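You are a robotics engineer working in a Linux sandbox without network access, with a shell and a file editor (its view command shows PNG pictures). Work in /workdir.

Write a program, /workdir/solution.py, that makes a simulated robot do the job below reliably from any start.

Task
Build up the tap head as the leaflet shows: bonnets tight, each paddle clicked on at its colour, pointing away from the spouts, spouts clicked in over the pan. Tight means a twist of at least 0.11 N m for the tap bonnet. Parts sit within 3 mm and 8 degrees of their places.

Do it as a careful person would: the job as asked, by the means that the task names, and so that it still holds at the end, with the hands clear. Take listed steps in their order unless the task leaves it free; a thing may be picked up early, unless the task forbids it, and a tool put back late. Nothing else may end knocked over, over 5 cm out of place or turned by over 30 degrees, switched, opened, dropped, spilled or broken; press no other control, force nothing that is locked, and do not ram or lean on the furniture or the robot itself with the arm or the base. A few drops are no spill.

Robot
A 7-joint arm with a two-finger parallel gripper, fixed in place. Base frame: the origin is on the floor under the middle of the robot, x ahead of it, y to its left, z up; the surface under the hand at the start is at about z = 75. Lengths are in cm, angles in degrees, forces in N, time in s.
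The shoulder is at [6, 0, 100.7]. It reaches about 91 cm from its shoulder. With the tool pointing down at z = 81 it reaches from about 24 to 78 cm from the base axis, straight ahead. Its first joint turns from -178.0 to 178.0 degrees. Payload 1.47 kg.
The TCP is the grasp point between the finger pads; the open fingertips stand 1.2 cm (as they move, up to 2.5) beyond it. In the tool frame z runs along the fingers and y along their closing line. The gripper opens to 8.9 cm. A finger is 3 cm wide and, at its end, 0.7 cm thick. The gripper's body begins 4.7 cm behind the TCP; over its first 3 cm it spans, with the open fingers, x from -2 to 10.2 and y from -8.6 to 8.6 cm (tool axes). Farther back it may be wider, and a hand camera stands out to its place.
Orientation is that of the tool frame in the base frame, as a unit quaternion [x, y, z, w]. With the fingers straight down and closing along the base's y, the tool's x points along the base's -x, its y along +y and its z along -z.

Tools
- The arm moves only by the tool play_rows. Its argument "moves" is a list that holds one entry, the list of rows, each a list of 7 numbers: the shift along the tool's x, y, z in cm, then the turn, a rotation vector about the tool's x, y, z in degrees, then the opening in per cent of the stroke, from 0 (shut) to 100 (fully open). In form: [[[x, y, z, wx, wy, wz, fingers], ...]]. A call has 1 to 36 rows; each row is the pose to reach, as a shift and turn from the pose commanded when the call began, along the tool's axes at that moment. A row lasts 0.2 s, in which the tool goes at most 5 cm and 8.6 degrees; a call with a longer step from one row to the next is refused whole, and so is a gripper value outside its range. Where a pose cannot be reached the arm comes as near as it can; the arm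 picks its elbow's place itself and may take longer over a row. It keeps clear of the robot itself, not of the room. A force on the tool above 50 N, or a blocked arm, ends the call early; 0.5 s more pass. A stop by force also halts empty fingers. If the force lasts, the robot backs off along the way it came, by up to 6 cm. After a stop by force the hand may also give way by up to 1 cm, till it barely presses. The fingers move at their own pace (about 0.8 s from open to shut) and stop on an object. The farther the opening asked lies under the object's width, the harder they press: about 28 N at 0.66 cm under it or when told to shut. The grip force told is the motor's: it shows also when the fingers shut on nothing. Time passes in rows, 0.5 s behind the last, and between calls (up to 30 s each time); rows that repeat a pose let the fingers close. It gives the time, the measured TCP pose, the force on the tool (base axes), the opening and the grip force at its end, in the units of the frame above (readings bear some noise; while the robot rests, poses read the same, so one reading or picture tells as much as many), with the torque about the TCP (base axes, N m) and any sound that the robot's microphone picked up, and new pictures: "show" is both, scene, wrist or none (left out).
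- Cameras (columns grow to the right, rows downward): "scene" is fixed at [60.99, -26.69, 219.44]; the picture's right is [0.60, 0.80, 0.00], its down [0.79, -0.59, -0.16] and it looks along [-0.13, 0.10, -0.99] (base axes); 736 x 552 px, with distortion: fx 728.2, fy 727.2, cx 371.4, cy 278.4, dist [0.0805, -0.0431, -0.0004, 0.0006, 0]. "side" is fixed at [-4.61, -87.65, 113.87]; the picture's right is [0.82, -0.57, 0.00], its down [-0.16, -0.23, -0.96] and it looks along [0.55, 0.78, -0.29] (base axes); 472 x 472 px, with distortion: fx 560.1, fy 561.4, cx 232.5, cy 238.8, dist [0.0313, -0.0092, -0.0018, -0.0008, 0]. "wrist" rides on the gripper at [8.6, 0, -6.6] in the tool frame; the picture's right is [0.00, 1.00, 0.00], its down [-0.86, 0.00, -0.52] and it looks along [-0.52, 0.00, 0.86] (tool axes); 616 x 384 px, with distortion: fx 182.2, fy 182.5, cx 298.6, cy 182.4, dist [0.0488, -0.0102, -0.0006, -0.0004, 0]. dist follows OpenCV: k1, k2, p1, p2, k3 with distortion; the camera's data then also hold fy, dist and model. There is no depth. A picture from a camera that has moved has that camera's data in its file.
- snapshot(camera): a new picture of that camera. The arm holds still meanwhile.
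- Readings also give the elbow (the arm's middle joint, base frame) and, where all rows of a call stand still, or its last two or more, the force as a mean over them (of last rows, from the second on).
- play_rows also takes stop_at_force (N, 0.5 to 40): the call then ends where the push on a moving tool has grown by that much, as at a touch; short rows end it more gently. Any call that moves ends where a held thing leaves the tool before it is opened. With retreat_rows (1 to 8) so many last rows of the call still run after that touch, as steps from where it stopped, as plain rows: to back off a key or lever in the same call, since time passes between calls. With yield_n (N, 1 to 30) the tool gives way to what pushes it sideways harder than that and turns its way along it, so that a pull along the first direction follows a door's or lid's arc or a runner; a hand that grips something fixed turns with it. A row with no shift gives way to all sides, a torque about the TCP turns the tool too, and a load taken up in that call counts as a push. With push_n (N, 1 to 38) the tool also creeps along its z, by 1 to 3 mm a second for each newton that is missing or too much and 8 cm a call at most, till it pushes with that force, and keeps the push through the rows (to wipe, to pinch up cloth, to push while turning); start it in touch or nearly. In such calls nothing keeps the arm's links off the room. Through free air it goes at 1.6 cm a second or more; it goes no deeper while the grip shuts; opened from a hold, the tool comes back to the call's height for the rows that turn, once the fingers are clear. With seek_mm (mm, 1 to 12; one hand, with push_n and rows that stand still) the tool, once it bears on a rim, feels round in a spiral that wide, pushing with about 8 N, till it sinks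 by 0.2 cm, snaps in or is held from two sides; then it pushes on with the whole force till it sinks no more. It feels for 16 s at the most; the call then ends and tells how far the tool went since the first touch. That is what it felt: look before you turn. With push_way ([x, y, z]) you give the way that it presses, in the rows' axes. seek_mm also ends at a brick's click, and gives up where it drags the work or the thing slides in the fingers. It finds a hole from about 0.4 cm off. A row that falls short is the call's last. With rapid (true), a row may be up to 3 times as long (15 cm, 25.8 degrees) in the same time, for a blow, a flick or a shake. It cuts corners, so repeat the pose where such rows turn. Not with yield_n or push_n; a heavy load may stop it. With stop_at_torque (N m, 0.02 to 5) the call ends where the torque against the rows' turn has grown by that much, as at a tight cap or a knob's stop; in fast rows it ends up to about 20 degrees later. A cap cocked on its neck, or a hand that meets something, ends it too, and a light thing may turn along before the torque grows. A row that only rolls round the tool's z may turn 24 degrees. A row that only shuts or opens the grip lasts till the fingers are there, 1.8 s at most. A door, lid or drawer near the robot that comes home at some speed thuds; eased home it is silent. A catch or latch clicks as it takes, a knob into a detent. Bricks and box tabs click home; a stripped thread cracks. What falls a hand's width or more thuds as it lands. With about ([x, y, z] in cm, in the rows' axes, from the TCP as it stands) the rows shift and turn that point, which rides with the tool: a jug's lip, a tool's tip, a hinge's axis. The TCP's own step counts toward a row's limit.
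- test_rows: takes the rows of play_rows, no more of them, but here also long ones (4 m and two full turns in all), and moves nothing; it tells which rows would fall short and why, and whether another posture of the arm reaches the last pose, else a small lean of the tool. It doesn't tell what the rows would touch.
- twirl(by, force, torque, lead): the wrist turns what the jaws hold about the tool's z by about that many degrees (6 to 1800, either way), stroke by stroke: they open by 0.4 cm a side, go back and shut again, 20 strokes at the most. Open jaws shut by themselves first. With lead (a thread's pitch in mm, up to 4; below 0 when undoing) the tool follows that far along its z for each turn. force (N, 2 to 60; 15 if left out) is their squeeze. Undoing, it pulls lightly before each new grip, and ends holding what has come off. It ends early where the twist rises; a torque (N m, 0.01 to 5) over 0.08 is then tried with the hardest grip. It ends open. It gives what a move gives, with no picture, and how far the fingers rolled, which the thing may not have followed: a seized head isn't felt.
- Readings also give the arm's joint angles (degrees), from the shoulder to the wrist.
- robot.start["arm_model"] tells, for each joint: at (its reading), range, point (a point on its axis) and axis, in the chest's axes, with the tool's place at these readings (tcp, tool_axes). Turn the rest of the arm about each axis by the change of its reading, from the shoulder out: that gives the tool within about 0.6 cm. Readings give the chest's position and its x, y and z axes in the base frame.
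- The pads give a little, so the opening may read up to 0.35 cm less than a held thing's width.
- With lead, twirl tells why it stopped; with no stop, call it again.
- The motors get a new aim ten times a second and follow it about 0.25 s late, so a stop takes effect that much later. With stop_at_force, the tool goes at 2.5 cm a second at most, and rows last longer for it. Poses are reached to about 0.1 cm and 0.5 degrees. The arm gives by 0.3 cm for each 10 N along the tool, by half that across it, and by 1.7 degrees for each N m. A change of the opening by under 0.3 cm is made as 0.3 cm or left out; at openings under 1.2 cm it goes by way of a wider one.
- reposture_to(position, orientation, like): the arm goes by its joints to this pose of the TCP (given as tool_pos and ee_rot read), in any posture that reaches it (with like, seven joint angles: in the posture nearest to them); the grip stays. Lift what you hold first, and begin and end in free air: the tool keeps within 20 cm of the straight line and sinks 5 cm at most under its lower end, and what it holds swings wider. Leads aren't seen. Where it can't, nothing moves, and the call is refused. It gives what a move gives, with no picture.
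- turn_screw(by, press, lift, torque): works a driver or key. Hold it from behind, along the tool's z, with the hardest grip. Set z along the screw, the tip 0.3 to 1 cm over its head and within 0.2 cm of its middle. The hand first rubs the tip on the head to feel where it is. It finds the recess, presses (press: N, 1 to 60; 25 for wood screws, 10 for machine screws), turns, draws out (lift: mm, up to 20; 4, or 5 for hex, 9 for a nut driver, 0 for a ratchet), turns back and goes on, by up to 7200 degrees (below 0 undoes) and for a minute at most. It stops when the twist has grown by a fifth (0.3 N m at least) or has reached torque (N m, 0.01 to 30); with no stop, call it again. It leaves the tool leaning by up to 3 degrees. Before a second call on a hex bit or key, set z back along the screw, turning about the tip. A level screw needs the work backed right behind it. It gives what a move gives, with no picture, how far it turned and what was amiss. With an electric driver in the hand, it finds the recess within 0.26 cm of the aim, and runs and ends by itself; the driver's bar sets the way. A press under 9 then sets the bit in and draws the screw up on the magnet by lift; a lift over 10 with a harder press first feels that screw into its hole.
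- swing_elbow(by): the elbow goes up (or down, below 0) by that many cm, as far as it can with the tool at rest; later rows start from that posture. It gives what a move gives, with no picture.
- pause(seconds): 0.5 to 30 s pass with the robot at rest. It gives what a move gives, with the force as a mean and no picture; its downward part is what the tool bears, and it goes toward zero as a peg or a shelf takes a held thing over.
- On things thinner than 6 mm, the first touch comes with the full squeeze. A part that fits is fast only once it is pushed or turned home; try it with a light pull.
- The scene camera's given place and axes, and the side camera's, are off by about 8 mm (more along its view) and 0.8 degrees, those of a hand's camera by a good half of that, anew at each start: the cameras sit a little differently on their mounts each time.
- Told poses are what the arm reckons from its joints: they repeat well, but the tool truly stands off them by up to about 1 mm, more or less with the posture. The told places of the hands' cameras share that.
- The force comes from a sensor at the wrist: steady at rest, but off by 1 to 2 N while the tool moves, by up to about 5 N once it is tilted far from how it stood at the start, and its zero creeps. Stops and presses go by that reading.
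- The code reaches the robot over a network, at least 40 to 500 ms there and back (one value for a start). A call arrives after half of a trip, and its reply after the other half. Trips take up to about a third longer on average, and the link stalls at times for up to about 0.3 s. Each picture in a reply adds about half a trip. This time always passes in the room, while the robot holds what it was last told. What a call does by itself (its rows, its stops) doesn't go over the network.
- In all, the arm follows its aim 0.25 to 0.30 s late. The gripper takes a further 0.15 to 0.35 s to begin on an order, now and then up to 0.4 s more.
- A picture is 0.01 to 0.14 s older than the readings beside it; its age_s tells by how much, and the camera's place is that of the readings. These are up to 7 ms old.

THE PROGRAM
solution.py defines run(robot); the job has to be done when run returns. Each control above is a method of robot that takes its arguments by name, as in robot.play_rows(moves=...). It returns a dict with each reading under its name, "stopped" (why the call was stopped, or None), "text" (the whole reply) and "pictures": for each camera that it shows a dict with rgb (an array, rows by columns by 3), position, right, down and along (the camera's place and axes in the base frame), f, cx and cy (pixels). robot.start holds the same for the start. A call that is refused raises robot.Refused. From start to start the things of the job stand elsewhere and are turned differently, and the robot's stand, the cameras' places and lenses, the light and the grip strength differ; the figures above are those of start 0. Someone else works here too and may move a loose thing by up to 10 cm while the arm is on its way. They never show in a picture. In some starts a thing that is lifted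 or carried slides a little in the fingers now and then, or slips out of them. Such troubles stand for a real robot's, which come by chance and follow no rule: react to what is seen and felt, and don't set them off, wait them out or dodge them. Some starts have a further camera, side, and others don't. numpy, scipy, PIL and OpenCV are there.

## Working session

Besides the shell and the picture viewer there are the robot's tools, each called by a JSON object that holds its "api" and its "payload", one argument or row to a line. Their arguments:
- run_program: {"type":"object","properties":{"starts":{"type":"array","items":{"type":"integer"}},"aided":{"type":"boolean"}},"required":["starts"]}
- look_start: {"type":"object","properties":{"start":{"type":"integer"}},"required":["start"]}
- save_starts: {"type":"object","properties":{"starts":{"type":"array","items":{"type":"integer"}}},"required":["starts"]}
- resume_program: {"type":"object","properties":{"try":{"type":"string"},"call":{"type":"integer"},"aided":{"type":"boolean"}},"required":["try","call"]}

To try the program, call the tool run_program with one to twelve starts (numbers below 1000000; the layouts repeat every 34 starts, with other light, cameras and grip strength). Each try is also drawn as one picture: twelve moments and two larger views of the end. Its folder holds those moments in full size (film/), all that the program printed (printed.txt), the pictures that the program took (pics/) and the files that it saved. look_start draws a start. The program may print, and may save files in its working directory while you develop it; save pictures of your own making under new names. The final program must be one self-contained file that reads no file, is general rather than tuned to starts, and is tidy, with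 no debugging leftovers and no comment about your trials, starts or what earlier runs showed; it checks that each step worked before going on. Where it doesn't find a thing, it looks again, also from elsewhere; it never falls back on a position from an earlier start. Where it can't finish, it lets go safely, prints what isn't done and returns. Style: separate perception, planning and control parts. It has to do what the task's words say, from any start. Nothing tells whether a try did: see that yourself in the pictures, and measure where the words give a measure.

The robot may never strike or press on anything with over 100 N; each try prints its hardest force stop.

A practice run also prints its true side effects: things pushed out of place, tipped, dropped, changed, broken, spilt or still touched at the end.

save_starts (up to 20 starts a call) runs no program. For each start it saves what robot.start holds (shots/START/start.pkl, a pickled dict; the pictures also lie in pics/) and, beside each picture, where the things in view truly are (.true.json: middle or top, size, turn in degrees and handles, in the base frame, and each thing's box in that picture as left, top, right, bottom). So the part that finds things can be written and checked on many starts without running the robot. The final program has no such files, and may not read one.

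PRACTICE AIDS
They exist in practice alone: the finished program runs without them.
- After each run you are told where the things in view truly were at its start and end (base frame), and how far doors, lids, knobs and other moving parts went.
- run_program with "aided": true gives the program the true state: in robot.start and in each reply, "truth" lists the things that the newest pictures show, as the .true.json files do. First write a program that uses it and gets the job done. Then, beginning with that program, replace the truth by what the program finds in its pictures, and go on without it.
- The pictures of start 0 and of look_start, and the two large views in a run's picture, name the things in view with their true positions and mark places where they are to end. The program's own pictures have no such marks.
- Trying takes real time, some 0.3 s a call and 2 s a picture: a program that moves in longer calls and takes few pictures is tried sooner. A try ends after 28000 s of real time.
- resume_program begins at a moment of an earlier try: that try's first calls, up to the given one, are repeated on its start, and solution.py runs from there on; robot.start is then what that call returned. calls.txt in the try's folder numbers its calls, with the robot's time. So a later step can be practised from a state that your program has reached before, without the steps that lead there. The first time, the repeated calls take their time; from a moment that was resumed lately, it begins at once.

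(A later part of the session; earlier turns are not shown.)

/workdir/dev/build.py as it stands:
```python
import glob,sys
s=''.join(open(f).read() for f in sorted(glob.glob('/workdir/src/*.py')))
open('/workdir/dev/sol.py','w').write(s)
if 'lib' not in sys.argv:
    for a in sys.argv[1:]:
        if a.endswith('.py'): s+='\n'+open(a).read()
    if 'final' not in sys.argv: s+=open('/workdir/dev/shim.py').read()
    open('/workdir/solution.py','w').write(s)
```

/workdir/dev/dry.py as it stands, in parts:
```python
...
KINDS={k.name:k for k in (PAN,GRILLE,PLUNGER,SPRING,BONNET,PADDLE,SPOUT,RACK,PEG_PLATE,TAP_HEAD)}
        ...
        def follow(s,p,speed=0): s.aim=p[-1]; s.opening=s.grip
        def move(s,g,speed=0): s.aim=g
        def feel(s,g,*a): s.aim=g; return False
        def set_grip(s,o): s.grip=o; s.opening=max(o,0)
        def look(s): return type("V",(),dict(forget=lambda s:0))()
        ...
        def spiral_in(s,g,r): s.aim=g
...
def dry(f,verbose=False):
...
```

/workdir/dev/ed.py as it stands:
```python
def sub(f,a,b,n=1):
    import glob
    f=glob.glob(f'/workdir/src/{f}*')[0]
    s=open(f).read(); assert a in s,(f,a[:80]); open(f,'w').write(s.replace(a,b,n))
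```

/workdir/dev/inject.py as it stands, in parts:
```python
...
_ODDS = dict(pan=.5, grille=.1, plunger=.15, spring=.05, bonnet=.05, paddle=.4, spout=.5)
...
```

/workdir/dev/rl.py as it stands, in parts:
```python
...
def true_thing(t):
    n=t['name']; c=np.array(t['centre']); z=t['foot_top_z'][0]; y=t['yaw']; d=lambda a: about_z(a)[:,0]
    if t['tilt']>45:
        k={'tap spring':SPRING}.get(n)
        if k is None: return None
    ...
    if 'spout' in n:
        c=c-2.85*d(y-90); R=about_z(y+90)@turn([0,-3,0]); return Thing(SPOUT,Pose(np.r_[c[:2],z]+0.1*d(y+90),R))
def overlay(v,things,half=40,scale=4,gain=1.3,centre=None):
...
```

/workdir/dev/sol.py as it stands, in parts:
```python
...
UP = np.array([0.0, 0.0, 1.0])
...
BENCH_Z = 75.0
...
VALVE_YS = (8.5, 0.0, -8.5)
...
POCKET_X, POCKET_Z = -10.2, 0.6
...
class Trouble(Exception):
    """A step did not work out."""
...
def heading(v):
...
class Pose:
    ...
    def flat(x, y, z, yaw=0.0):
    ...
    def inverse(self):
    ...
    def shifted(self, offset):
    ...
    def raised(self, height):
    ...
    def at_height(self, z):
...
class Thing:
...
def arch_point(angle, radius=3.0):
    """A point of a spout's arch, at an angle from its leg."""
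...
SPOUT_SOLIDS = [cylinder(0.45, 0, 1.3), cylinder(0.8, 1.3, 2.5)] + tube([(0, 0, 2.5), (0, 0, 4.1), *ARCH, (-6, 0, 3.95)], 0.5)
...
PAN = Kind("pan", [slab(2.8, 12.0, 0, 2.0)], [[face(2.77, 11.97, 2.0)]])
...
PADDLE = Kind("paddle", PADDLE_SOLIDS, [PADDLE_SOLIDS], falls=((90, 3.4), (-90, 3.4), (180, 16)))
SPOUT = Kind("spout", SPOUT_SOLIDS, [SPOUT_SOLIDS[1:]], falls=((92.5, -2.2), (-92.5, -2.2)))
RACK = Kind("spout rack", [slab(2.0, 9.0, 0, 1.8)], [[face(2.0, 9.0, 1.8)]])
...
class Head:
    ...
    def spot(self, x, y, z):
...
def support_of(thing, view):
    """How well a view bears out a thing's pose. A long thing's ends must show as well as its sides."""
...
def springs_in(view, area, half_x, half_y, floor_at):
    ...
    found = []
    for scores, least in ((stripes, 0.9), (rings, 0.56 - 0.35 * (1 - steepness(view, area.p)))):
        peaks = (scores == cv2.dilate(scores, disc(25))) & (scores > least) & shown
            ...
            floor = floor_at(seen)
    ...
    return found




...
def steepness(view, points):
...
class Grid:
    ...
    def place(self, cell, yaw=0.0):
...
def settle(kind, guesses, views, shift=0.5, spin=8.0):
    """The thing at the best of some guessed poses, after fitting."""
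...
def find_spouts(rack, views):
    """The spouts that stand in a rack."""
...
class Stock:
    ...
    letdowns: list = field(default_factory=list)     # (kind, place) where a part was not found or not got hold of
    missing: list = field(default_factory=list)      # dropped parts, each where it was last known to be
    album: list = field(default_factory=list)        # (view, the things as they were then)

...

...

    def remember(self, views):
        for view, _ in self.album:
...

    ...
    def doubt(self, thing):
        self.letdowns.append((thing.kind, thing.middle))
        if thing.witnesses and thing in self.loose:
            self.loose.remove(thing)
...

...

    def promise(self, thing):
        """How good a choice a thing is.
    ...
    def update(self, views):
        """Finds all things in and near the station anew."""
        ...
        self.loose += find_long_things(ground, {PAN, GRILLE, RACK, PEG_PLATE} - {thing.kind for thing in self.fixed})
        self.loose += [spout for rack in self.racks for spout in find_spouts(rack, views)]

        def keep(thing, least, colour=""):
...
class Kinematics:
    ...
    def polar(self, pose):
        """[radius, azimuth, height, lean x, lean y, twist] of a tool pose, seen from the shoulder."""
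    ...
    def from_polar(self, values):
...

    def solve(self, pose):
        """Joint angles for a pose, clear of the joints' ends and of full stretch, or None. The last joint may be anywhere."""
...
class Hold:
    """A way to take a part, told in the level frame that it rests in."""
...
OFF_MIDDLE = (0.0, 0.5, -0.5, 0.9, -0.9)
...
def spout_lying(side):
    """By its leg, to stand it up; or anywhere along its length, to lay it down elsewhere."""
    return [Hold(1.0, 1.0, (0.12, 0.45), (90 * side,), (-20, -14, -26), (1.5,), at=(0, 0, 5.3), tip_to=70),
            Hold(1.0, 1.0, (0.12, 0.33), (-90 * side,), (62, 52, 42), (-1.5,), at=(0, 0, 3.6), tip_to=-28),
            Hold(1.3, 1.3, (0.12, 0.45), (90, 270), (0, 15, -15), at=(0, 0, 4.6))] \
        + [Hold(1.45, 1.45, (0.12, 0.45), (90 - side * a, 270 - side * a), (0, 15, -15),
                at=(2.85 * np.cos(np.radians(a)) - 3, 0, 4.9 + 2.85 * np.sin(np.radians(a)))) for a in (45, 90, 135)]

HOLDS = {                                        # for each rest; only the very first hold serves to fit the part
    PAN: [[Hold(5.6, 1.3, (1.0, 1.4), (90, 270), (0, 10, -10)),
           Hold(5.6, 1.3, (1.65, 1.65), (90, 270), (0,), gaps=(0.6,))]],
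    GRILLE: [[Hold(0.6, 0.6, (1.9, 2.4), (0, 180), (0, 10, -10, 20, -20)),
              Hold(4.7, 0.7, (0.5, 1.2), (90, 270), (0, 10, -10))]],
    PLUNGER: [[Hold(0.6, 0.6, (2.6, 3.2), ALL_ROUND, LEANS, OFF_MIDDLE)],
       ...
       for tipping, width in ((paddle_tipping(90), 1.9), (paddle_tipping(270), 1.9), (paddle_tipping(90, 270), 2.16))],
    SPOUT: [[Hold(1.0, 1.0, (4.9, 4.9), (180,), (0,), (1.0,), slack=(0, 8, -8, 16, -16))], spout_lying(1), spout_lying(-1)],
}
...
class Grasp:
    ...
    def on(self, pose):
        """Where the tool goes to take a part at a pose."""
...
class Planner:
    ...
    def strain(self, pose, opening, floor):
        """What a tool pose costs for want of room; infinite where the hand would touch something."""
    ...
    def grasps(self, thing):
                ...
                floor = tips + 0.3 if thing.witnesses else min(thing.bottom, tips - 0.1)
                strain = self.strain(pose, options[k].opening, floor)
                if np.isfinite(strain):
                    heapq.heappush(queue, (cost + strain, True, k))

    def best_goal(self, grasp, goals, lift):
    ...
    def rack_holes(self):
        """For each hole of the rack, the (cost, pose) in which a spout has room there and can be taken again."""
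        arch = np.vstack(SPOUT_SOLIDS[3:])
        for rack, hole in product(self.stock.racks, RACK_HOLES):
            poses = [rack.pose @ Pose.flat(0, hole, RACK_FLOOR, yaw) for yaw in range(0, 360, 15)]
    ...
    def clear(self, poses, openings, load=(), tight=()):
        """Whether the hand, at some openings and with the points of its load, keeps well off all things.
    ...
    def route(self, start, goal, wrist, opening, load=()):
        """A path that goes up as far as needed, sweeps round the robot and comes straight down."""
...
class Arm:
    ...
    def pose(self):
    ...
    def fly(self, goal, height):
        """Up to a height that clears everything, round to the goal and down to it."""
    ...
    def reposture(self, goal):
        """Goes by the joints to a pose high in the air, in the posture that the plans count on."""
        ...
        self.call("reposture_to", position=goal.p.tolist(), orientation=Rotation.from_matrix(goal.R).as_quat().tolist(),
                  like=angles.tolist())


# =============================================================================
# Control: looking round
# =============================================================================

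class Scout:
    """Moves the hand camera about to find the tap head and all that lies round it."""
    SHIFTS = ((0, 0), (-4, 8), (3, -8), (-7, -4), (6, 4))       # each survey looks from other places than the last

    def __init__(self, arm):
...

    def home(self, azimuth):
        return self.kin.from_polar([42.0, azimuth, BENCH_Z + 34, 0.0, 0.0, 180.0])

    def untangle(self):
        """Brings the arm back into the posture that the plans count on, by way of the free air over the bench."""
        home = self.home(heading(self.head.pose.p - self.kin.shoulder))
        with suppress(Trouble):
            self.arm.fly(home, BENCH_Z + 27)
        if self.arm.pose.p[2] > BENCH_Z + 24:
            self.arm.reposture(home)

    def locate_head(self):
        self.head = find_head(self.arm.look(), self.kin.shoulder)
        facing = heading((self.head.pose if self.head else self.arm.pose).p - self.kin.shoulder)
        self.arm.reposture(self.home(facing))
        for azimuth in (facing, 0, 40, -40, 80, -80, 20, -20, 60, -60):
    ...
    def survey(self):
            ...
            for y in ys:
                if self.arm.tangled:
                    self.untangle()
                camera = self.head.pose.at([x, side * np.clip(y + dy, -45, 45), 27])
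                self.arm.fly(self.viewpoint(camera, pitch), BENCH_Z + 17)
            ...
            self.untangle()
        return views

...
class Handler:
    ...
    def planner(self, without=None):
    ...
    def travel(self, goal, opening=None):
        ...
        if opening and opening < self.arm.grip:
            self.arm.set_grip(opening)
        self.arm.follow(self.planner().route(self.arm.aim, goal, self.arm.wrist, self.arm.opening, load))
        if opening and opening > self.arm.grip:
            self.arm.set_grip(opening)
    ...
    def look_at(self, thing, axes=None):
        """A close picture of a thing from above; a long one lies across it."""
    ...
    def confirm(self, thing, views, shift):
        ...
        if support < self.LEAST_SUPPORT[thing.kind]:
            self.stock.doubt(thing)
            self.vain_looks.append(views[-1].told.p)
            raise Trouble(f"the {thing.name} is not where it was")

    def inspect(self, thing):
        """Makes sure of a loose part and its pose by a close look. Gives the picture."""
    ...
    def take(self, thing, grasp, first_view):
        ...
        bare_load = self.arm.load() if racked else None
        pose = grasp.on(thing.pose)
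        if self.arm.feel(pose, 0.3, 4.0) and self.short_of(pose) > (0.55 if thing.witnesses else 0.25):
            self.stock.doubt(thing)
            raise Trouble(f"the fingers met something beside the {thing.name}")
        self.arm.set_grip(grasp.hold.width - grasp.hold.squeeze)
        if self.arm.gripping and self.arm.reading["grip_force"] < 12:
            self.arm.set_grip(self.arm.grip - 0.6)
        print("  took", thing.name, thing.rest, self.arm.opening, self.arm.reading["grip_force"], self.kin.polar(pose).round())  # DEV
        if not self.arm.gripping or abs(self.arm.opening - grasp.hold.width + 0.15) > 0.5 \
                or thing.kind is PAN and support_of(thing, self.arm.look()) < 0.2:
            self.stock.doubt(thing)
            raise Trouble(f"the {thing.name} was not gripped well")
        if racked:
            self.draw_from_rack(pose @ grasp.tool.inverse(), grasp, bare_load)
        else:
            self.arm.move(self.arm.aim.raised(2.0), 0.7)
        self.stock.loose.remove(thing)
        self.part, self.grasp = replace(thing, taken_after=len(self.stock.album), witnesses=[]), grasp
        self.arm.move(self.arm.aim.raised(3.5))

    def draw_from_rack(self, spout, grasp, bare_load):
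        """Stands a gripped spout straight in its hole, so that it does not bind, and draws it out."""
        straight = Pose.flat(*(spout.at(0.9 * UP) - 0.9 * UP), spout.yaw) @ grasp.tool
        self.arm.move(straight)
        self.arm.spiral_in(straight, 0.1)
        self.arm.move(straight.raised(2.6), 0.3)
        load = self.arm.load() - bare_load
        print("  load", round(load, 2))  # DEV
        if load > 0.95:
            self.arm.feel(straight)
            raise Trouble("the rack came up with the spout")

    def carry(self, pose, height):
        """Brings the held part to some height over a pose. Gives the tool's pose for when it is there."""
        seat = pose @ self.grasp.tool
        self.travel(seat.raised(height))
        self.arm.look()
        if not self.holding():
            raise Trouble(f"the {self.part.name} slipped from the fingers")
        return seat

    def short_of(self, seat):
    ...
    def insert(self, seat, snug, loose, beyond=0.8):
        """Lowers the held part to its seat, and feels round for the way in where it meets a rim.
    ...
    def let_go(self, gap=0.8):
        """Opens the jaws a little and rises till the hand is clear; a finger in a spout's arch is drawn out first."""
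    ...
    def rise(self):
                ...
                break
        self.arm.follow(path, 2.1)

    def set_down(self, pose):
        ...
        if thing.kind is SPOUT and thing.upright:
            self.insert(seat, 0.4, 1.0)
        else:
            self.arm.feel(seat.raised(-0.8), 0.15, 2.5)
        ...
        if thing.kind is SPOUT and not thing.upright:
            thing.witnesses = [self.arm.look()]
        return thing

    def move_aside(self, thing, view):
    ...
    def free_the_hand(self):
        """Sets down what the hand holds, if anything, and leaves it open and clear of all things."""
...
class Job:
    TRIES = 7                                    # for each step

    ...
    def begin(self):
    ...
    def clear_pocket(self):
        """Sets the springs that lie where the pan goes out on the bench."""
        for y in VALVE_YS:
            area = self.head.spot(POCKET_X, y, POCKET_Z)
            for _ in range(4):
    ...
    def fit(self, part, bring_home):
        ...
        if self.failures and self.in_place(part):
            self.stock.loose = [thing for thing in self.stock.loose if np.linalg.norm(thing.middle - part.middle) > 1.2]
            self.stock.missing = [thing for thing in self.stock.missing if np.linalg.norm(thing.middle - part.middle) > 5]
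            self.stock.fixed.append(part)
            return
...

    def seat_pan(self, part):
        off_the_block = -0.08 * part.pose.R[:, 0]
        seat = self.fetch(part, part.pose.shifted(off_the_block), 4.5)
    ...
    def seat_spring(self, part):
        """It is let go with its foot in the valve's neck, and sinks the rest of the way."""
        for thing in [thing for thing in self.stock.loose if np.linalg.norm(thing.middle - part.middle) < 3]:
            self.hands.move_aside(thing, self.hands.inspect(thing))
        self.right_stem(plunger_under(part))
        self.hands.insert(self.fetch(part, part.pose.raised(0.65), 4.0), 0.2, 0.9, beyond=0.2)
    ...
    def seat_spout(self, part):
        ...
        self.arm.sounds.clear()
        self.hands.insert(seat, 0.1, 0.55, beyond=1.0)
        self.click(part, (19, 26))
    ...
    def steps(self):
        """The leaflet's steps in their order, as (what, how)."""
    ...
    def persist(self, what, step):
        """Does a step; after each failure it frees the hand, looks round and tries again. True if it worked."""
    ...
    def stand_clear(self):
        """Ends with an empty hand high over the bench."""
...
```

```bash
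cd /workdir && cat > /tmp/e.py <<'E'
from ed import sub
sub('05','((92.5, -2.2), (-92.5, -2.2))','((92.6, -1.2), (-92.6, -1.2))')
sub('55','''    """By its leg, to stand it up; or anywhere along its length, to lay it down elsewhere."""
    return [Hold(1.0, 1.0, (0.12, 0.45), (90 * side,), (-20, -14, -26), (1.5,), at=(0, 0, 5.3), tip_to=70),
            Hold(1.0, 1.0, (0.12, 0.33), (-90 * side,), (62, 52, 42), (-1.5,), at=(0, 0, 3.6), tip_to=-28),
            Hold(1.3, 1.3, (0.12, 0.45), (90, 270), (0, 15, -15), at=(0, 0, 4.6))] \\
        + [Hold(1.45, 1.45, (0.12, 0.45), (90 - side * a, 270 - side * a), (0, 15, -15),
                at=(2.85 * np.cos(np.radians(a)) - 3, 0, 4.9 + 2.85 * np.sin(np.radians(a)))) for a in (45, 90, 135)]''',
'''    """By its collar or its leg, to stand it up; or by its collar or its arch, to lay it down elsewhere."""
    return [Hold(1.6, 1.0, (0.07, 0.25), (90 * side,), (-17,), (1.5,), at=(0, 0, 4.0), tip_to=73),
            Hold(1.0, 1.0, (0.12, 0.3), (-90 * side,), (62, 55), (-1.5,), at=(0, 0, 3.5), tip_to=-28),
            Hold(1.6, 1.0, (0.15, 0.55), (90, 270), (0, 15, -15), OFF_MIDDLE[:3], at=(0, 0, 1.9))] \\
        + [Hold(1.5, 1.5, (0.12, 0.45), (90 - side * angle, 270 - side * angle), (0, 15, -15), at=arch_point(angle, 2.75))
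           for angle in (45, 90, 135)]''')
sub('55','(4.9, 4.9)','(4.5, 4.5)')
sub('55','''                strain = self.strain(pose, options[k].opening, floor)
                if np.isfinite(strain):
                    heapq.heappush(queue, (cost + strain, True, k))''','''                strain = self.strain(pose, options[k].opening, floor)
                botches = self.stock.botches(options[k].hold, pose)
                if np.isfinite(strain) and botches < 2:
                    heapq.heappush(queue, (cost + strain + 2 * botches, True, k))''')
sub('55','''        arch = np.vstack(SPOUT_SOLIDS[3:])
''','''        arch = np.vstack(SPOUT_SOLIDS[3:])
''')
# stock
sub('30','''    missing: list = field''','''    botched: list = field(default_factory=list)      # (hold, tool pose) of each grasp that failed
    missing: list = field''')
sub('30','''        self.letdowns.append((thing.kind, thing.middle))
        if thing.witnesses and thing in self.loose:''','''        """Notes a letdown. A part that a look round might not find again counts as missing."""
        self.letdowns.append((thing.kind, thing.middle))
        if (thing.witnesses or thing.kind is SPOUT and thing.taken_after) and thing in self.loose:''')
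sub('30','''    def promise(self, thing):''','''    def botches(self, hold, pose):
        """How often a hold has failed with the jaws much as they are at a pose."""
        return sum(other is hold and np.linalg.norm(tool.p - pose.p) < 2.5 and abs(tool.R[:, 1] @ pose.R[:, 1]) > 0.9
                   for other, tool in self.botched)

    def promise(self, thing):''')
sub('30','''        self.loose += [spout for rack in self.racks for spout in find_spouts(rack, views)]
''','''        for spout in [spout for rack in self.racks for spout in find_spouts(rack, views)]:
            self.forget_near(spout, 1.5)
            self.loose.append(spout)
''')
sub('30','''    def remember(self, views):''','''    def forget_near(self, part, reach):
        """Strikes the loose and the missing parts of its kind off that were thought to lie where a part is."""
        self.loose, self.missing = ([thing for thing in things if thing.kind is not part.kind
                                     or np.linalg.norm(thing.middle - part.middle) > reach]
                                    for things in (self.loose, self.missing))

    def remember(self, views):''')
# springs
sub('27','''    for scores, least in ((stripes, 0.9), (rings, 0.56 - 0.35 * (1 - steepness(view, area.p)))):''',
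'''    for scores, least in ((stripes, 0.9), (rings, 0.58 - 0.35 * (1 - steepness(view, area.p))), (stripes, 0.6)):''')
# arm
sub('50','''    def solve(self, pose):''','''    def home(self, azimuth):
        """A tool pose in the free air high over the bench."""
        return self.from_polar([42.0, azimuth, BENCH_Z + 34, 0.0, 0.0, 180.0])

    def solve(self, pose):''')
sub('70','''                  like=angles.tolist())
''','''                  like=angles.tolist())

    def untangle(self):
        """Brings the arm back into the posture that the plans count on, if it has wandered from that."""
        for _ in range(8 * self.tangled):
            home = self.kinematics.home(self.kinematics.polar(self.pose)[1])
            with suppress(Trouble):
                self.fly(home, BENCH_Z + 27)
            if self.pose.p[2] > BENCH_Z + 24:
                return self.reposture(home)
''')
sub('80','''    def home(self, azimuth):
        return self.kin.from_polar([42.0, azimuth, BENCH_Z + 34, 0.0, 0.0, 180.0])

    def untangle(self):
        """Brings the arm back into the posture that the plans count on, by way of the free air over the bench."""
        home = self.home(heading(self.head.pose.p - self.kin.shoulder))
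        with suppress(Trouble):
            self.arm.fly(home, BENCH_Z + 27)
        if self.arm.pose.p[2] > BENCH_Z + 24:
            self.arm.reposture(home)

''','')
sub('80','self.arm.reposture(self.home(facing))','self.arm.reposture(self.kin.home(facing))')
sub('80','''                if self.arm.tangled:
                    self.untangle()
                camera =''','''                self.arm.untangle()
                camera =''')
sub('80','''        if self.arm.tangled:
            self.untangle()
        return views''','''        return views''')
sub('80','''            self.arm.set_grip(opening)
        self.arm.follow(self.planner().route(''','''            self.arm.set_grip(opening)
        self.arm.untangle()
        self.arm.follow(self.planner().route(''')
sub('80','''        self.arm.follow(path, 2.1)
''','''        with suppress(Trouble if self.arm.tangled else ()):
            self.arm.follow(path, 2.1)
''')
# take
sub('80','''        pose = grasp.on(thing.pose)
        if self.arm.feel(pose, 0.3, 4.0) and self.short_of(pose) > (0.55 if thing.witnesses else 0.25):
            self.stock.doubt(thing)
            raise Trouble(f"the fingers met something beside the {thing.name}")
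        self.arm.set_grip(grasp.hold.width - grasp.hold.squeeze)
        if self.arm.gripping and self.arm.reading["grip_force"] < 12:
            self.arm.set_grip(self.arm.grip - 0.6)
        print("  took", thing.name, thing.rest, self.arm.opening, self.arm.reading["grip_force"], self.kin.polar(pose).round())  # DEV
        if not self.arm.gripping or abs(self.arm.opening - grasp.hold.width + 0.15) > 0.5 \\
                or thing.kind is PAN and support_of(thing, self.arm.look()) < 0.2:
            self.stock.doubt(thing)
            raise Trouble(f"the {thing.name} was not gripped well")
        if racked:
            self.draw_from_rack(pose @ grasp.tool.inverse(), grasp, bare_load)
        else:
            self.arm.move(self.arm.aim.raised(2.0), 0.7)
        self.stock.loose.remove(thing)
        self.part, self.grasp = replace(thing, taken_after=len(self.stock.album), witnesses=[]), grasp
        self.arm.move(self.arm.aim.raised(3.5))

    def draw_from_rack(self, spout, grasp, bare_load):
        """Stands a gripped spout straight in its hole, so that it does not bind, and draws it out."""
        straight = Pose.flat(*(spout.at(0.9 * UP) - 0.9 * UP), spout.yaw) @ grasp.tool
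        self.arm.move(straight)
        self.arm.spiral_in(straight, 0.1)
        self.arm.move(straight.raised(2.6), 0.3)
        load = self.arm.load() - bare_load
        print("  load", round(load, 2))  # DEV
        if load > 0.95:
            self.arm.feel(straight)
            raise Trouble("the rack came up with the spout")
''','''        pose = grasp.on(thing.pose)
        try:
            self.close_in(thing, pose)
            self.grip(thing, grasp.hold)
        except Trouble:
            self.stock.doubt(thing)
            self.stock.botched.append((grasp.hold, pose))
            raise
        self.stock.loose.remove(thing)
        self.part, self.grasp = replace(thing, taken_after=len(self.stock.album), witnesses=[]), grasp
        if racked:
            self.draw_from_rack(pose @ grasp.tool.inverse(), bare_load)
        else:
            self.arm.move(self.arm.aim.raised(2.0), 0.7)
        self.arm.move(self.arm.aim.raised(3.5))

    def close_in(self, thing, pose):
        """Lowers the open jaws round a part; where they meet something, a little to either side."""
        for aside in (0.0, 0.25, -0.25):
            goal = pose @ Pose.flat(0, aside, 0)
            if aside:
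                self.arm.move(self.arm.aim.raised(0.8))
                self.arm.move(goal.at_height(self.arm.aim.p[2]))
            if not self.arm.feel(goal, 0.3, 4.0) or self.short_of(goal) < (0.55 if thing.witnesses else 0.25):
                return
            print("  met", round(self.short_of(goal), 2))  # DEV
        raise Trouble(f"the fingers met something beside the {thing.name}")

    def grip(self, thing, hold):
        self.arm.set_grip(hold.width - hold.squeeze)
        if self.arm.gripping and self.arm.reading["grip_force"] < 12:
            self.arm.set_grip(self.arm.grip - 0.6)
        print("  took", thing.name, thing.rest, HOLDS[thing.kind][thing.rest].index(hold), self.arm.opening, self.arm.reading["grip_force"], self.kin.polar(self.arm.aim).round())  # DEV
        if not self.arm.gripping or abs(self.arm.opening - hold.width + 0.15) > 0.5 \\
                or thing.kind is PAN and support_of(thing, self.arm.look()) < 0.2:
            raise Trouble(f"the {thing.name} was not gripped well")

    def draw_from_rack(self, spout, bare_load):
        """Stands the gripped spout straight in its hole, so that it does not bind, and draws it out."""
        straight = Pose.flat(*(spout.at(0.65 * UP) - 0.65 * UP), spout.yaw) @ self.grasp.tool
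        self.arm.move(straight)
        self.arm.spiral_in(straight, 0.1)
        self.arm.move(straight.raised(2.4), 0.3)
        load = self.arm.load() - bare_load
        print("  load", round(load, 2))  # DEV
        if load > 0.95:
            self.arm.feel(straight)
            self.stock.loose.append(self.part)
            self.let_go()
            raise Trouble("the rack came up with the spout")
''')
sub('80','''            self.insert(seat, 0.4, 1.0)
''','''            self.insert(seat, 0.5, 0.95)
''')
sub('80','''            thing.witnesses = [self.arm.look()]
''','''            thing.witnesses = [self.look_at(thing)]
            near = [Pose.flat(*(thing.middle + [x, y, 0]), yaw) @ thing.pose.shifted(-thing.middle)
                    for x, y, yaw in product((-1.2, 0, 1.2), (-1.2, 0, 1.2), (-15, 0, 15))]
            thing.pose = settle(SPOUT, near, thing.witnesses, 0.7, 9.0).pose
''')
sub('80','''            self.stock.doubt(thing)
            raise Trouble(f"the {thing.name} cannot be got at")''','''            self.stock.doubt(thing)
            self.stock.botched.clear()
            raise Trouble(f"the {thing.name} cannot be got at")''')
sub('80','self.hands.insert(seat, 0.1, 0.55, beyond=1.0)','self.hands.insert(seat, 0.5, 0.95, beyond=0.6)')
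sub('80','''        for y in VALVE_YS:
            area = self.head.spot(POCKET_X, y, POCKET_Z)''','''        for y in (9.0, 4.5, 0.0, -4.5, -9.0):
            area = self.head.spot(POCKET_X, y, POCKET_Z)''')
sub('80','''    def seat_pan(self, part):
''','''    def clear_round(self, part, reach):
        """Sets aside what lies loose at a part's place."""
        for thing in [thing for thing in self.stock.loose
                      if thing.kind in HOLDS and np.linalg.norm(thing.middle - part.middle) < reach]:
            self.hands.move_aside(thing, self.hands.inspect(thing))

    def seat_pan(self, part):
        if self.failures > 1:
            self.clear_round(part, 6.0)
            self.clear_pocket()
''')
sub('80','''        for thing in [thing for thing in self.stock.loose if np.linalg.norm(thing.middle - part.middle) < 3]:
            self.hands.move_aside(thing, self.hands.inspect(thing))
''','''        self.clear_round(part, 3.0)
''')
sub('80','''            self.stock.loose = [thing for thing in self.stock.loose if np.linalg.norm(thing.middle - part.middle) > 1.2]
            self.stock.missing = [thing for thing in self.stock.missing if np.linalg.norm(thing.middle - part.middle) > 5]
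''','''            self.stock.loose = [thing for thing in self.stock.loose if np.linalg.norm(thing.middle - part.middle) > 1.2]
            self.stock.forget_near(part, 5.0)
''')
sub('80','TRIES = 7 ','TRIES = 10')
E
dev/py /tmp/e.py; python dev/build.py lib; cat dev/dry.py dev/surveys.py; sed -i 's/return Thing(SPOUT,Pose(np.r_\[c\[:2\],z\]+0.1\*d(y+90),R))/return Thing(SPOUT,Pose(np.r_[c[:2],z+.4]+0.1*d(y+90),R))/' dev/rl.py
```

```text
"""dry run of the planning over recorded stocks"""
from rl import *
import os,sys,time
KINDS={k.name:k for k in (PAN,GRILLE,PLUNGER,SPRING,BONNET,PADDLE,SPOUT,RACK,PEG_PLATE,TAP_HEAD)}
def load_stock(f):
    hp,hR,hc,things,nf,unk,T=pickle.load(open(f,'rb')); head=Head(Pose(hp,hR),hc)
    things=[Thing(KINDS.get(n) or Kind(n,sol,[]),Pose(p,R),c,s) for n,p,R,c,s,sol in things]
    T=[Thing(KINDS[n],Pose(p,R),support=.8) for n,p,R in T]
    loose=[t for t in things[nf:] if t.kind is not SPRING]+[t for t in T if t.kind is SPRING]
    return Stock(head,things[:nf],loose,unk.astype(np.float32))
_settled=Thing.settled
def settled(t,floor):
    if t.kind is SPRING and abs(t.pose.R[2,2])>.75: return replace(t,pose=Pose.flat(*t.middle[:2],floor))
    return _settled(t,floor)
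Thing.settled=settled
def fake(st,s):
    kin=Kinematics(s); head=st.head; mount=told_tool(s).inverse()@told_camera(s['pictures']['wrist']); out=[]
    home=kin.from_polar([45,heading(head.pose.p-kin.shoulder),100,0,0,180])
    class A:
        kinematics=kin; rig=Rig(mount); opening=FULL_OPENING; grip=FULL_OPENING; aim=home; reading={"grip_force":20,'joint angles':[0]*7,'stopped':'twist'}; sounds=[]; gripping=True
        pose=property(lambda s:s.aim); wrist=property(lambda s:180-kin.polar(s.aim)[5])
        def follow(s,p,speed=0): s.aim=p[-1]; s.opening=s.grip
        def move(s,g,speed=0): s.aim=g
        def feel(s,g,*a): s.aim=g; return False
        def set_grip(s,o): s.grip=o; s.opening=max(o,0)
        def look(s): return type("V",(),dict(forget=lambda s:0))()
        def load(s): return 0
        def spiral_in(s,g,r): s.aim=g
        def press(s,*a,**k): pass
        def roll(s,*a,**k): return 200
        def twirl(s,*a,**k): return 880
    job=Job.__new__(Job); arm=job.arm=A(); h=job.hands=Handler(arm,st); job.head=head; job.stock=st; job.failures=False; job.clicked=[]
    h.confirm=lambda *a:None; sol.print=lambda *a:None; sol.support_of=lambda *a:1; sol.stem_stands=lambda *a:1; sol.fitted_part=lambda p,v:replace(p,support=1)
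    job.click=lambda p,f: job.clicked.append(p); job.look_round=lambda:None
    h.insert=lambda seat,*a,**k: arm.move(seat); h.short_of=lambda s:0
    take=h.take
    def take2(t,g,v):
        arm.set_grip=lambda o:(setattr(arm,'grip',o),setattr(arm,'opening',g.hold.width)); take(t,g,v); del arm.set_grip
    h.take=take2
    h.search_springs=lambda area,hx,hy:(h.look_down(area.at(face(hx,hy,1.5)),13),[t for t in st.loose if t.kind is SPRING and (np.abs(area.local(t.middle)[:2])<[hx+1,hy+1]).all()])[1]
    aside_=h.move_aside
    def aside(t,*a):
        if not (t.kind is SPRING and t.bottom>75.3): out.append(f'(stage {t.name}{head.pose.local(t.middle)[:2].round().astype(int).tolist()}{t.rest or ""})')
        job.last=t; return aside_(t,*a)
    h.move_aside=aside
    insp=h.inspect
    def insp2(t): job.last=t; return insp(t)
    h.inspect=insp2
    job.comb_for_springs=lambda:[]
    return job,out,home
def dry(f,verbose=False):
    st=load_stock(f); run=os.path.basename(f)[6:-6]; job,out,home=fake(st,load(run)[0][2]); job.last=None
    for what,step in job.steps():
        for k in range(3):
            try: step(); break
            except Trouble as e:
                t=job.last; out.append(f'FAIL {what[8:22]} {t and st.head.pose.local(t.middle)[:2].round().tolist()} r{job.arm.kinematics.polar(t.pose)[0] if t else 0:.0f}: {e}')
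                if verbose: import traceback; traceback.print_exc(); return job
                job.hands.part=job.hands.grasp=None; job.arm.aim=home; job.arm.__dict__.pop('set_grip',0)
                if 'in sight' in str(e): break
    return f"{run} L{int(run.split('t')[-1])%34} {' | '.join(dict.fromkeys(out))}" if out else ''
if __name__=='__main__':
    from multiprocessing import Pool
    cv2.setNumThreads(1)
    fs={int(f.split('start')[1].split('_')[0])%34:f for f in sorted(glob.glob('/tmp/stock_*_0.pkl'))}; print(sorted(set(range(34))-set(fs)),'missing')
    with Pool(2) as p:
        for r in p.imap(dry,[f'/tmp/stock_{a}_0.pkl' for a in sys.argv[1:]] or [fs[k] for k in sorted(fs)]):
            if r: print(r[:420],flush=True)
"""all recorded surveys: (run, k, views, head, rig, true things, fixed)"""
from rl import *
import os,sys
def surveys(run):
    log,vs,rig,head=setup(run); groups=[]; prev=None
    for v in vs:
        if 'survey' in v.where or 'calibrate' in v.where:
            if not prev or len(groups[-1])>=(18 if len(groups)==1 else 10) : groups.append([])
            groups[-1].append(v); prev=True
        else: prev=False
    for k,g in enumerate(groups):
        if len(g)<10: continue
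        T={}
        for v in g:
            for t in v.truth or []:
                key=next((q for q in T if q[0]==t['name'] and np.linalg.norm(np.array(q[1])-t['centre'])<.4),(t['name'],tuple(t['centre']))); T[key]=t
        T=[x for x in map(true_thing,T.values()) if x]
        onhead=lambda t: abs(head.pose.local(t.middle)[1])<12 and t.middle[2]>76.5 and -12<head.pose.local(t.middle)[0]<3 and not(t.kind is SPRING and t.middle[2]<78)
        fixed=[Thing(TAP_HEAD,head.pose)]+[t for t in T if onhead(t)]
        yield k,g,head,rig,[t for t in T if not onhead(t)],fixed,Kinematics(log[0][2])
def aided_runs():
    return [os.path.basename(p) for p in sorted(glob.glob('/workdir/runs/0*')) if int(os.path.basename(p)[:3])>=14 and os.path.exists(p+'/log.pkl') and 'truth' in load(os.path.basename(p))[0][2] and not p.endswith(('014_start5','014_start16','015_start53'))]
PLACES={PAN:(POCKET_X,0,.6),GRILLE:(POCKET_X,0,1),PLUNGER:(0,8.5,4.6),SPRING:(0,0,6.3),BONNET:(0,0,6.6),PADDLE:(0,0,7.8),SPOUT:(-4,0,2.7)}
def check(run):
  res=[]
  for k,g,head,rig,T,fixed,kin in surveys(run):
    if k>2: break
    st=Stock(head,fixed); st.update(g); out=[]
    H=lambda t: head.pose.local(t.middle)[:2].round().astype(int).tolist()
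    for t in T:
        d=min([np.linalg.norm(t.middle-h.middle) for h in st.loose if h.kind is t.kind]+[9])
        x,y=H(t)
        if d>.7 and not (t.kind is SPRING and -14<x<-5 and abs(y)<14): out.append(f'MISS {t.name}{H(t)}')
    for h in st.loose:
        if h.kind in PLACES and h.kind is not SPOUT and st.beyond_tape(h.pose)<3 and min([np.linalg.norm(t.middle-h.middle) for t in T if h.kind is t.kind]+[9])>.7: out.append(f'false {h.name}{H(h)}{h.support:.2f}')
    pickle.dump((head.pose.p,head.pose.R,head.colours,[(t.kind.name,t.pose.p,t.pose.R,t.colour,t.support,t.kind.solids if t.kind.name=='leaflet' else None) for t in fixed+st.loose],len(fixed),st.unknown.astype(np.float16),[(t.kind.name,t.pose.p,t.pose.R) for t in T]),open(f'/tmp/stock_{run}_{k}.pkl','wb'))
    for v in g: v.forget()
    if out: res.append(f"{run} {k} {' | '.join(out)}")
  return res
if __name__=='__main__':
    from multiprocessing import Pool
    cv2.setNumThreads(1)
    with Pool(2,maxtasksperchild=1) as p:
        for r in p.imap(check,sys.argv[1:] or aided_runs()):
            for l in r: print(l,flush=True)
```

```bash
cd /workdir && python - <<'E'
s=open('dev/dry.py').read()
s=s.replace("    T=[Thing(KINDS[n]","    for t in things:\n        if t.kind is SPOUT and t.pose.p[2]<75.3: t.pose=t.pose.raised(.4)\n    T=[Thing(KINDS[n]")
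s=s.replace("        def load(s): return 0","        tangled=False\n        def untangle(s): pass\n        def load(s): return 0")
open('dev/dry.py','w').write(s)
E
nproc; free -g | head -2; time dev/py dev/surveys.py 028_start18{7,8,9} 028_start19{0,1,2,3} 027_start17{8,9} | cut -c1-250; time dev/py dev/dry.py
```

```text
2
               total        used        free      shared  buff/cache   available
Mem:               3           0           3           0           0           3
028_start187 0 false yellow paddle[21, -44]0.53
028_start188 2 false spring[-14, 23]0.25
028_start189 1 false yellow paddle[16, 43]0.43 | false spring[-13, -15]0.61 | false spring[-12, -22]0.43
028_start189 2 MISS spout[-12, -21]
028_start190 0 false yellow paddle[24, -44]0.56 | false spring[-13, 21]0.25
028_start190 1 false spring[17, -25]0.29
028_start191 0 false yellow paddle[22, -44]0.53
028_start191 2 false yellow paddle[27, -44]0.48
028_start192 0 false spring[-14, 20]0.25
028_start193 0 false spring[-14, 20]0.24 | false spring[0, 22]0.24
027_start178 2 false spring[-14, 20]0.25
027_start179 2 false yellow paddle[21, 43]0.47 | false spring[-14, 20]0.24
[30, 31] missing
022_start141 L5 (stage blue paddle[15, -20])
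018_start112 L10 (stage spring[-3, 31]1)
018_start113 L11 (stage spring[-15, 11]1) | (stage spring[-22, 16]1)
028_start187 L17 (stage yellow paddle[1, -31])
028_start189 L19 (stage spring[-9, 31]1)
017_start92 L24 (stage spring[-15, -8]1) | (stage spring[-20, 4]1)
017_start96 L28 (stage spring[-7, 15]1) | (stage spring[-20, 14]1)
real	1m3.117s
user	2m0.940s
sys	0m2.335s

real	2m38.492s
user	5m7.739s
sys	0m4.166s
```

```bash
cd /workdir && cat > dev/only.py <<'E'

# ---- dev: only some steps, going on after failures ----
_ONLY = ('pocket', 'the pan', 'the grille', 'the spout')
_ODDS.update(pan=0, grille=0, spout=1.0)
def _do_some(self):
    self.begin(); bad = []
    for what, step in self.steps():
        if any(word in what for word in _ONLY) and not (bad and 'clicking' in what and bad[-1].split('the ')[-1] in what):
            if not self.persist(what, step):
                bad.append(what)
                with suppress(Trouble): self.hands.free_the_hand()
    self.stand_clear(); print('FAILED', bad) if bad else print('all done')
Job.do_all = _do_some
E
python dev/build.py dev/inject.py dev/only.py
```

```text
(no output)
```

{"api": "run_program", "payload": {
  "starts": [194,195,196,197,198,199],
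  "aided": true
}}

```text
start 194: the program ran to its end; ended at 1032 s after 558 calls; force stops 0; side effects: none; picture: runs/029_start194/film.png
truly, at the start (base frame, cm): drip pan middle [14.7, 42.4, 76.0], turned -48.0 degrees; drip grille middle [37.4, 15.7, 76.6], turned 122.0 degrees; tap plunger middle [38.9, 59.0, 77.3], turned 2.0 degrees; tap spring middle [35.2, 57.4, 75.7], turned -44.0 degrees; tap plunger middle [9.0, 71.8, 77.3], turned 9.0 degrees; tap spring middle [29.2, 32.4, 75.7], turned -141.0 degrees; tap plunger middle [22.4, 61.0, 77.3], turned -172.0 degrees; tap spring middle [37.6, 27.3, 75.7], turned -46.0 degrees; tap bonnet middle [2.6, 62.9, 75.9], turned -164.0 degrees; red tap paddle middle [57.1, 3.9, 76.0], turned -39.0 degrees; spout middle [48.5, 18.6, 79.3], turned 26.0 degrees; tap bonnet middle [14.6, 58.7, 75.9], turned 140.0 degrees; yellow tap paddle middle [54.6, 11.1, 76.0], turned 125.0 degrees; spout middle [53.9, 21.2, 79.3], turned 26.0 degrees; tap bonnet middle [27.0, 67.6, 75.9], turned -178.0 degrees; blue tap paddle middle [74.4, 28.2, 76.0], turned -76.0 degrees
truly, at the end (base frame, cm): drip pan middle [34.9, 36.2, 76.6], turned -45.0 degrees; drip grille middle [34.9, 36.2, 77.6], turned 135.0 degrees; tap plunger middle [38.9, 59.0, 77.3], turned 2.0 degrees; tap spring middle [35.2, 57.4, 75.7], turned -44.0 degrees; tap plunger middle [9.0, 71.8, 77.3], turned 9.0 degrees; tap spring middle [29.2, 32.4, 75.7], turned -141.0 degrees; tap plunger middle [22.4, 61.0, 77.3], turned -172.0 degrees; tap spring middle [64.5, 14.3, 75.7], turned 54.0 degrees; tap bonnet middle [2.6, 62.9, 75.9], turned -164.0 degrees; red tap paddle middle [57.1, 3.9, 76.0], turned -39.0 degrees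; spout middle [31.2, 44.6, 81.6], turned -45.0 degrees; tap bonnet middle [14.6, 58.7, 75.9], turned 140.0 degrees; yellow tap paddle middle [54.6, 11.1, 76.0], turned 125.0 degrees; spout middle [43.3, 32.6, 81.6], turned -44.0 degrees; tap bonnet middle [27.0, 67.6, 75.9], turned -178.0 degrees; blue tap paddle middle [74.4, 28.2, 76.0], turned -76.0 degrees
real 511 cpu 104 | [558] all done

start 195: the program ran to its end; ended at 2270 s after 1237 calls; force stops 0; side effects: none; picture: runs/029_start195/film.png
truly, at the start (base frame, cm): drip pan middle [15.9, 37.7, 76.0], turned -42.0 degrees; drip grille middle [39.0, 16.8, 76.6], turned -52.0 degrees; tap plunger middle [18.3, 61.6, 77.3], turned 45.0 degrees; tap spring middle [34.8, 62.4, 76.7], turned 73.0 degrees; tap plunger middle [41.9, 53.2, 77.3], turned 131.0 degrees; tap spring middle [39.9, 60.0, 75.7], turned 21.0 degrees; tap plunger middle [13.1, 50.2, 77.3], turned 101.0 degrees; tap spring middle [22.9, 49.8, 75.7], turned -20.0 degrees; tap bonnet middle [10.4, 56.4, 75.9], turned -115.0 degrees; red tap paddle middle [54.9, -4.2, 76.0], turned 8.0 degrees; spout middle [54.9, 21.0, 79.3], turned 63.0 degrees; tap bonnet middle [22.0, 68.6, 75.9], turned 62.0 degrees; yellow tap paddle middle [54.3, 8.1, 76.0], turned 34.0 degrees; spout middle [57.6, 26.4, 79.3], turned 63.0 degrees; tap bonnet middle [35.6, 77.1, 75.9], turned -150.0 degrees; blue tap paddle middle [62.2, 4.3, 76.0], turned -81.0 degrees
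truly, at the end (base frame, cm): drip pan middle [34.9, 36.2, 76.6], turned -44.0 degrees; drip grille middle [34.9, 36.2, 77.6], turned -44.0 degrees; tap plunger middle [18.3, 61.6, 77.3], turned 45.0 degrees; tap spring middle [34.8, 62.4, 76.7], turned 73.0 degrees; tap plunger middle [41.9, 53.2, 77.3], turned 131.0 degrees; tap spring middle [39.9, 60.0, 75.7], turned 21.0 degrees; tap plunger middle [13.1, 50.2, 77.3], turned 101.0 degrees; tap spring middle [22.9, 49.8, 75.7], turned -20.0 degrees; tap bonnet middle [10.4, 56.4, 75.9], turned -115.0 degrees; red tap paddle middle [54.9, -4.2, 76.0], turned 8.0 degrees; spout middle [51.8, 26.3, 77.4], turned -25.0 degrees; tap bonnet middle [22.0, 68.6, 75.9], turned 62.0 degrees; yellow tap paddle middle [54.3, 8.1, 76.0], turned 34.0 degrees; spout middle [43.3, 32.6, 81.6], turned -44.0 degrees; tap bonnet middle [35.6, 77.1, 75.9], turned -150.0 degrees; blue tap paddle middle [62.2, 4.3, 76.0], turned -81.0 degrees
real 1012 cpu 217 | [1237] FAILED ['fitting the spout of the red valve', 'fitting the spout of the yellow valve']

start 196: the program ran to its end; ended at 1059 s after 520 calls; force stops 0; side effects: none; picture: runs/029_start196/film.png
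truly, at the start (base frame, cm): drip pan middle [41.2, 16.7, 76.0], turned -88.0 degrees; drip grille middle [40.1, -9.6, 76.6], turned -95.0 degrees; tap plunger middle [69.4, 19.9, 77.3], turned 172.0 degrees; tap spring middle [73.4, -0.3, 75.7], turned -112.0 degrees; tap plunger middle [51.0, 34.2, 77.3], turned -134.0 degrees; tap spring middle [68.4, 34.9, 75.7], turned -159.0 degrees; tap plunger middle [41.0, 35.3, 77.3], turned -96.0 degrees; tap spring middle [65.4, 18.0, 75.7], turned 116.0 degrees; tap bonnet middle [55.8, 35.5, 75.9], turned 146.0 degrees; red tap paddle middle [52.1, -32.0, 76.0], turned -173.0 degrees; spout middle [53.6, -20.8, 79.3], turned -9.0 degrees; tap bonnet middle [62.8, 37.1, 75.9], turned -136.0 degrees; yellow tap paddle middle [64.9, -34.2, 76.0], turned -168.0 degrees; spout middle [59.6, -21.8, 79.3], turned -9.0 degrees; tap bonnet middle [73.8, 10.9, 75.9], turned 53.0 degrees; blue tap paddle middle [71.0, -30.5, 76.0], turned 18.0 degrees
truly, at the end (base frame, cm): drip pan middle [55.3, 1.0, 76.6], turned -90.0 degrees; drip grille middle [55.2, 1.0, 77.6], turned -89.0 degrees; tap plunger middle [69.4, 19.9, 77.3], turned 172.0 degrees; tap spring middle [73.4, -0.3, 75.7], turned -112.0 degrees; tap plunger middle [51.0, 34.2, 77.3], turned -134.0 degrees; tap spring middle [68.4, 34.9, 75.7], turned -159.0 degrees; tap plunger middle [41.0, 35.3, 77.3], turned -96.0 degrees; tap spring middle [65.4, 18.0, 75.7], turned 116.0 degrees; tap bonnet middle [55.8, 35.5, 75.9], turned 146.0 degrees; red tap paddle middle [51.9, -31.7, 76.0], turned -173.0 degrees; spout middle [58.7, 0.8, 81.6], turned -87.0 degrees; tap bonnet middle [62.8, 37.1, 75.9], turned -136.0 degrees; yellow tap paddle middle [64.9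, -34.2, 76.0], turned -168.0 degrees; spout middle [58.7, -7.5, 81.6], turned -90.0 degrees; tap bonnet middle [73.8, 10.9, 75.9], turned 53.0 degrees; blue tap paddle middle [71.0, -30.5, 76.0], turned 18.0 degrees
real 506 cpu 91 | [520] all done

start 197: the program ran to its end; ended at 964 s after 528 calls; force stops 0; side effects: none; picture: runs/029_start197/film.png
truly, at the start (base frame, cm): drip pan middle [32.2, 19.5, 76.0], turned -90.0 degrees; drip grille middle [32.4, -11.7, 76.6], turned -73.0 degrees; tap plunger middle [40.4, 18.9, 77.3], turned 47.0 degrees; tap spring middle [26.8, 31.8, 75.7], turned 92.0 degrees; tap plunger middle [29.6, 38.9, 77.3], turned 40.0 degrees; tap spring middle [45.4, 10.0, 76.3], turned 108.0 degrees; tap plunger middle [42.7, 23.0, 77.3], turned 76.0 degrees; tap spring middle [67.6, 35.1, 75.7], turned -35.0 degrees; tap bonnet middle [42.1, 39.5, 75.9], turned -164.0 degrees; red tap paddle middle [43.9, -27.3, 76.0], turned 53.0 degrees; spout middle [42.8, -19.1, 79.3], turned 4.0 degrees; tap bonnet middle [54.9, 38.9, 75.9], turned -159.0 degrees; yellow tap paddle middle [54.2, -36.3, 76.0], turned -175.0 degrees; spout middle [48.8, -18.7, 79.3], turned 4.0 degrees; tap bonnet middle [69.1, 42.8, 75.9], turned 30.0 degrees; blue tap paddle middle [62.9, -32.5, 76.0], turned -110.0 degrees
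truly, at the end (base frame, cm): drip pan middle [45.3, 5.9, 76.6], turned -90.0 degrees; drip grille middle [45.3, 6.0, 77.6], turned -90.0 degrees; tap plunger middle [40.4, 18.9, 77.3], turned 47.0 degrees; tap spring middle [26.8, 31.8, 75.7], turned 92.0 degrees; tap plunger middle [29.6, 38.9, 77.3], turned 40.0 degrees; tap spring middle [34.7, -30.2, 75.7], turned 36.0 degrees; tap plunger middle [42.7, 23.0, 77.3], turned 76.0 degrees; tap spring middle [67.6, 35.1, 75.7], turned -35.0 degrees; tap bonnet middle [42.1, 39.5, 75.9], turned -164.0 degrees; red tap paddle middle [43.9, -27.3, 76.0], turned 53.0 degrees; spout middle [48.6, 14.5, 81.6], turned -90.0 degrees; tap bonnet middle [54.9, 38.9, 75.9], turned -159.0 degrees; yellow tap paddle middle [54.2, -36.3, 76.0], turned -175.0 degrees; spout middle [48.6, 6.0, 81.6], turned -90.0 degrees; tap bonnet middle [69.1, 42.8, 75.9], turned 30.0 degrees; blue tap paddle middle [62.9, -32.5, 76.0], turned -110.0 degrees
real 503 cpu 106 | [522] FAILED ['fitting the spout of the blue valve']

start 198: the program ran to its end; ended at 561 s after 325 calls; force stops 0; side effects: none; picture: runs/029_start198/film.png
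truly, at the start (base frame, cm): drip pan middle [39.4, 29.1, 76.0], turned -85.0 degrees; drip grille middle [37.3, 0.3, 76.6], turned -105.0 degrees; tap plunger middle [64.9, 56.2, 77.3], turned 137.0 degrees; tap spring middle [53.5, 30.5, 75.7], turned 1.0 degrees; tap plunger middle [67.6, 40.9, 77.3], turned -154.0 degrees; tap spring middle [54.0, 50.0, 75.7], turned -172.0 degrees; tap plunger middle [66.7, 14.5, 77.3], turned 145.0 degrees; tap spring middle [69.2, 24.8, 75.7], turned 89.0 degrees; tap bonnet middle [45.2, 47.4, 75.9], turned 68.0 degrees; red tap paddle middle [40.9, -18.7, 76.0], turned -72.0 degrees; spout middle [51.5, -11.5, 79.3], turned -18.0 degrees; tap bonnet middle [62.2, 43.2, 75.9], turned 107.0 degrees; yellow tap paddle middle [51.6, -28.1, 76.0], turned -68.0 degrees; spout middle [57.3, -13.3, 79.3], turned -18.0 degrees; tap bonnet middle [57.9, 60.3, 75.9], turned 49.0 degrees; blue tap paddle middle [70.2, -21.5, 76.0], turned -94.0 degrees
truly, at the end (base frame, cm): drip pan middle [50.2, 16.0, 76.6], turned -90.0 degrees; drip grille middle [50.2, 16.0, 77.6], turned -90.0 degrees; tap plunger middle [64.9, 56.2, 77.3], turned 137.0 degrees; tap spring middle [53.5, 30.5, 75.7], turned 1.0 degrees; tap plunger middle [67.6, 40.9, 77.3], turned -154.0 degrees; tap spring middle [54.0, 50.0, 75.7], turned -172.0 degrees; tap plunger middle [66.7, 14.5, 77.3], turned 145.0 degrees; tap spring middle [69.2, 24.8, 75.7], turned 89.0 degrees; tap bonnet middle [45.2, 47.4, 75.9], turned 68.0 degrees; red tap paddle middle [40.9, -18.7, 76.0], turned -72.0 degrees; spout middle [53.6, 24.5, 81.6], turned -89.0 degrees; tap bonnet middle [62.2, 43.2, 75.9], turned 107.0 degrees; yellow tap paddle middle [51.6, -28.1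, 76.0], turned -68.0 degrees; spout middle [57.1, -13.1, 79.3], turned -18.0 degrees; tap bonnet middle [57.9, 60.3, 75.9], turned 49.0 degrees; blue tap paddle middle [70.2, -21.5, 76.0], turned -94.0 degrees
real 282 cpu 51 | [311] FAILED ['fitting the spout of the yellow valve', 'fitting the spout of the blue valve']

start 199: the program ran to its end; ended at 849 s after 392 calls; force stops 0; side effects: none; picture: runs/029_start199/film.png
truly, at the start (base frame, cm): drip pan middle [32.2, 19.5, 76.0], turned -90.0 degrees; drip grille middle [35.6, -7.4, 76.6], turned 113.0 degrees; tap plunger middle [61.7, 17.4, 77.3], turned 145.0 degrees; tap spring middle [37.8, 29.9, 75.7], turned 27.0 degrees; tap plunger middle [38.8, 12.9, 77.3], turned 141.0 degrees; tap spring middle [33.5, 38.8, 75.7], turned -171.0 degrees; tap plunger middle [60.4, 37.1, 77.3], turned 54.0 degrees; tap spring middle [30.8, 47.2, 75.7], turned 35.0 degrees; tap bonnet middle [47.7, 36.5, 75.9], turned -158.0 degrees; red tap paddle middle [32.3, -24.2, 76.0], turned -139.0 degrees; spout middle [51.9, -19.3, 79.3], turned 6.0 degrees; tap bonnet middle [41.4, 39.4, 75.9], turned -105.0 degrees; yellow tap paddle middle [54.2, -30.7, 76.0], turned 61.0 degrees; spout middle [57.9, -18.6, 79.3], turned 6.0 degrees; tap bonnet middle [61.6, 26.1, 75.9], turned -166.0 degrees; blue tap paddle middle [38.8, -35.8, 76.0], turned -47.0 degrees
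truly, at the end (base frame, cm): drip pan middle [45.2, 5.9, 76.6], turned -90.0 degrees; drip grille middle [45.2, 6.0, 77.6], turned 90.0 degrees; tap plunger middle [61.7, 17.4, 77.3], turned 145.0 degrees; tap spring middle [37.8, 29.9, 75.7], turned 27.0 degrees; tap plunger middle [38.8, 12.9, 77.3], turned 141.0 degrees; tap spring middle [33.5, 38.8, 75.7], turned -171.0 degrees; tap plunger middle [60.4, 37.1, 77.3], turned 54.0 degrees; tap spring middle [30.8, 47.2, 75.7], turned 35.0 degrees; tap bonnet middle [47.7, 36.5, 75.9], turned -158.0 degrees; red tap paddle middle [32.3, -24.2, 76.0], turned -139.0 degrees; spout middle [48.6, 14.5, 81.6], turned -90.0 degrees; tap bonnet middle [41.4, 39.4, 75.9], turned -105.0 degrees; yellow tap paddle middle [54.2, -30.7, 76.0], turned 61.0 degrees; spout middle [48.6, 6.0, 81.6], turned -90.0 degrees; tap bonnet middle [61.6, 26.1, 75.9], turned -166.0 degrees; blue tap paddle middle [38.8, -35.8, 76.0], turned -47.0 degrees
real 385 cpu 64 | [392] all done
```

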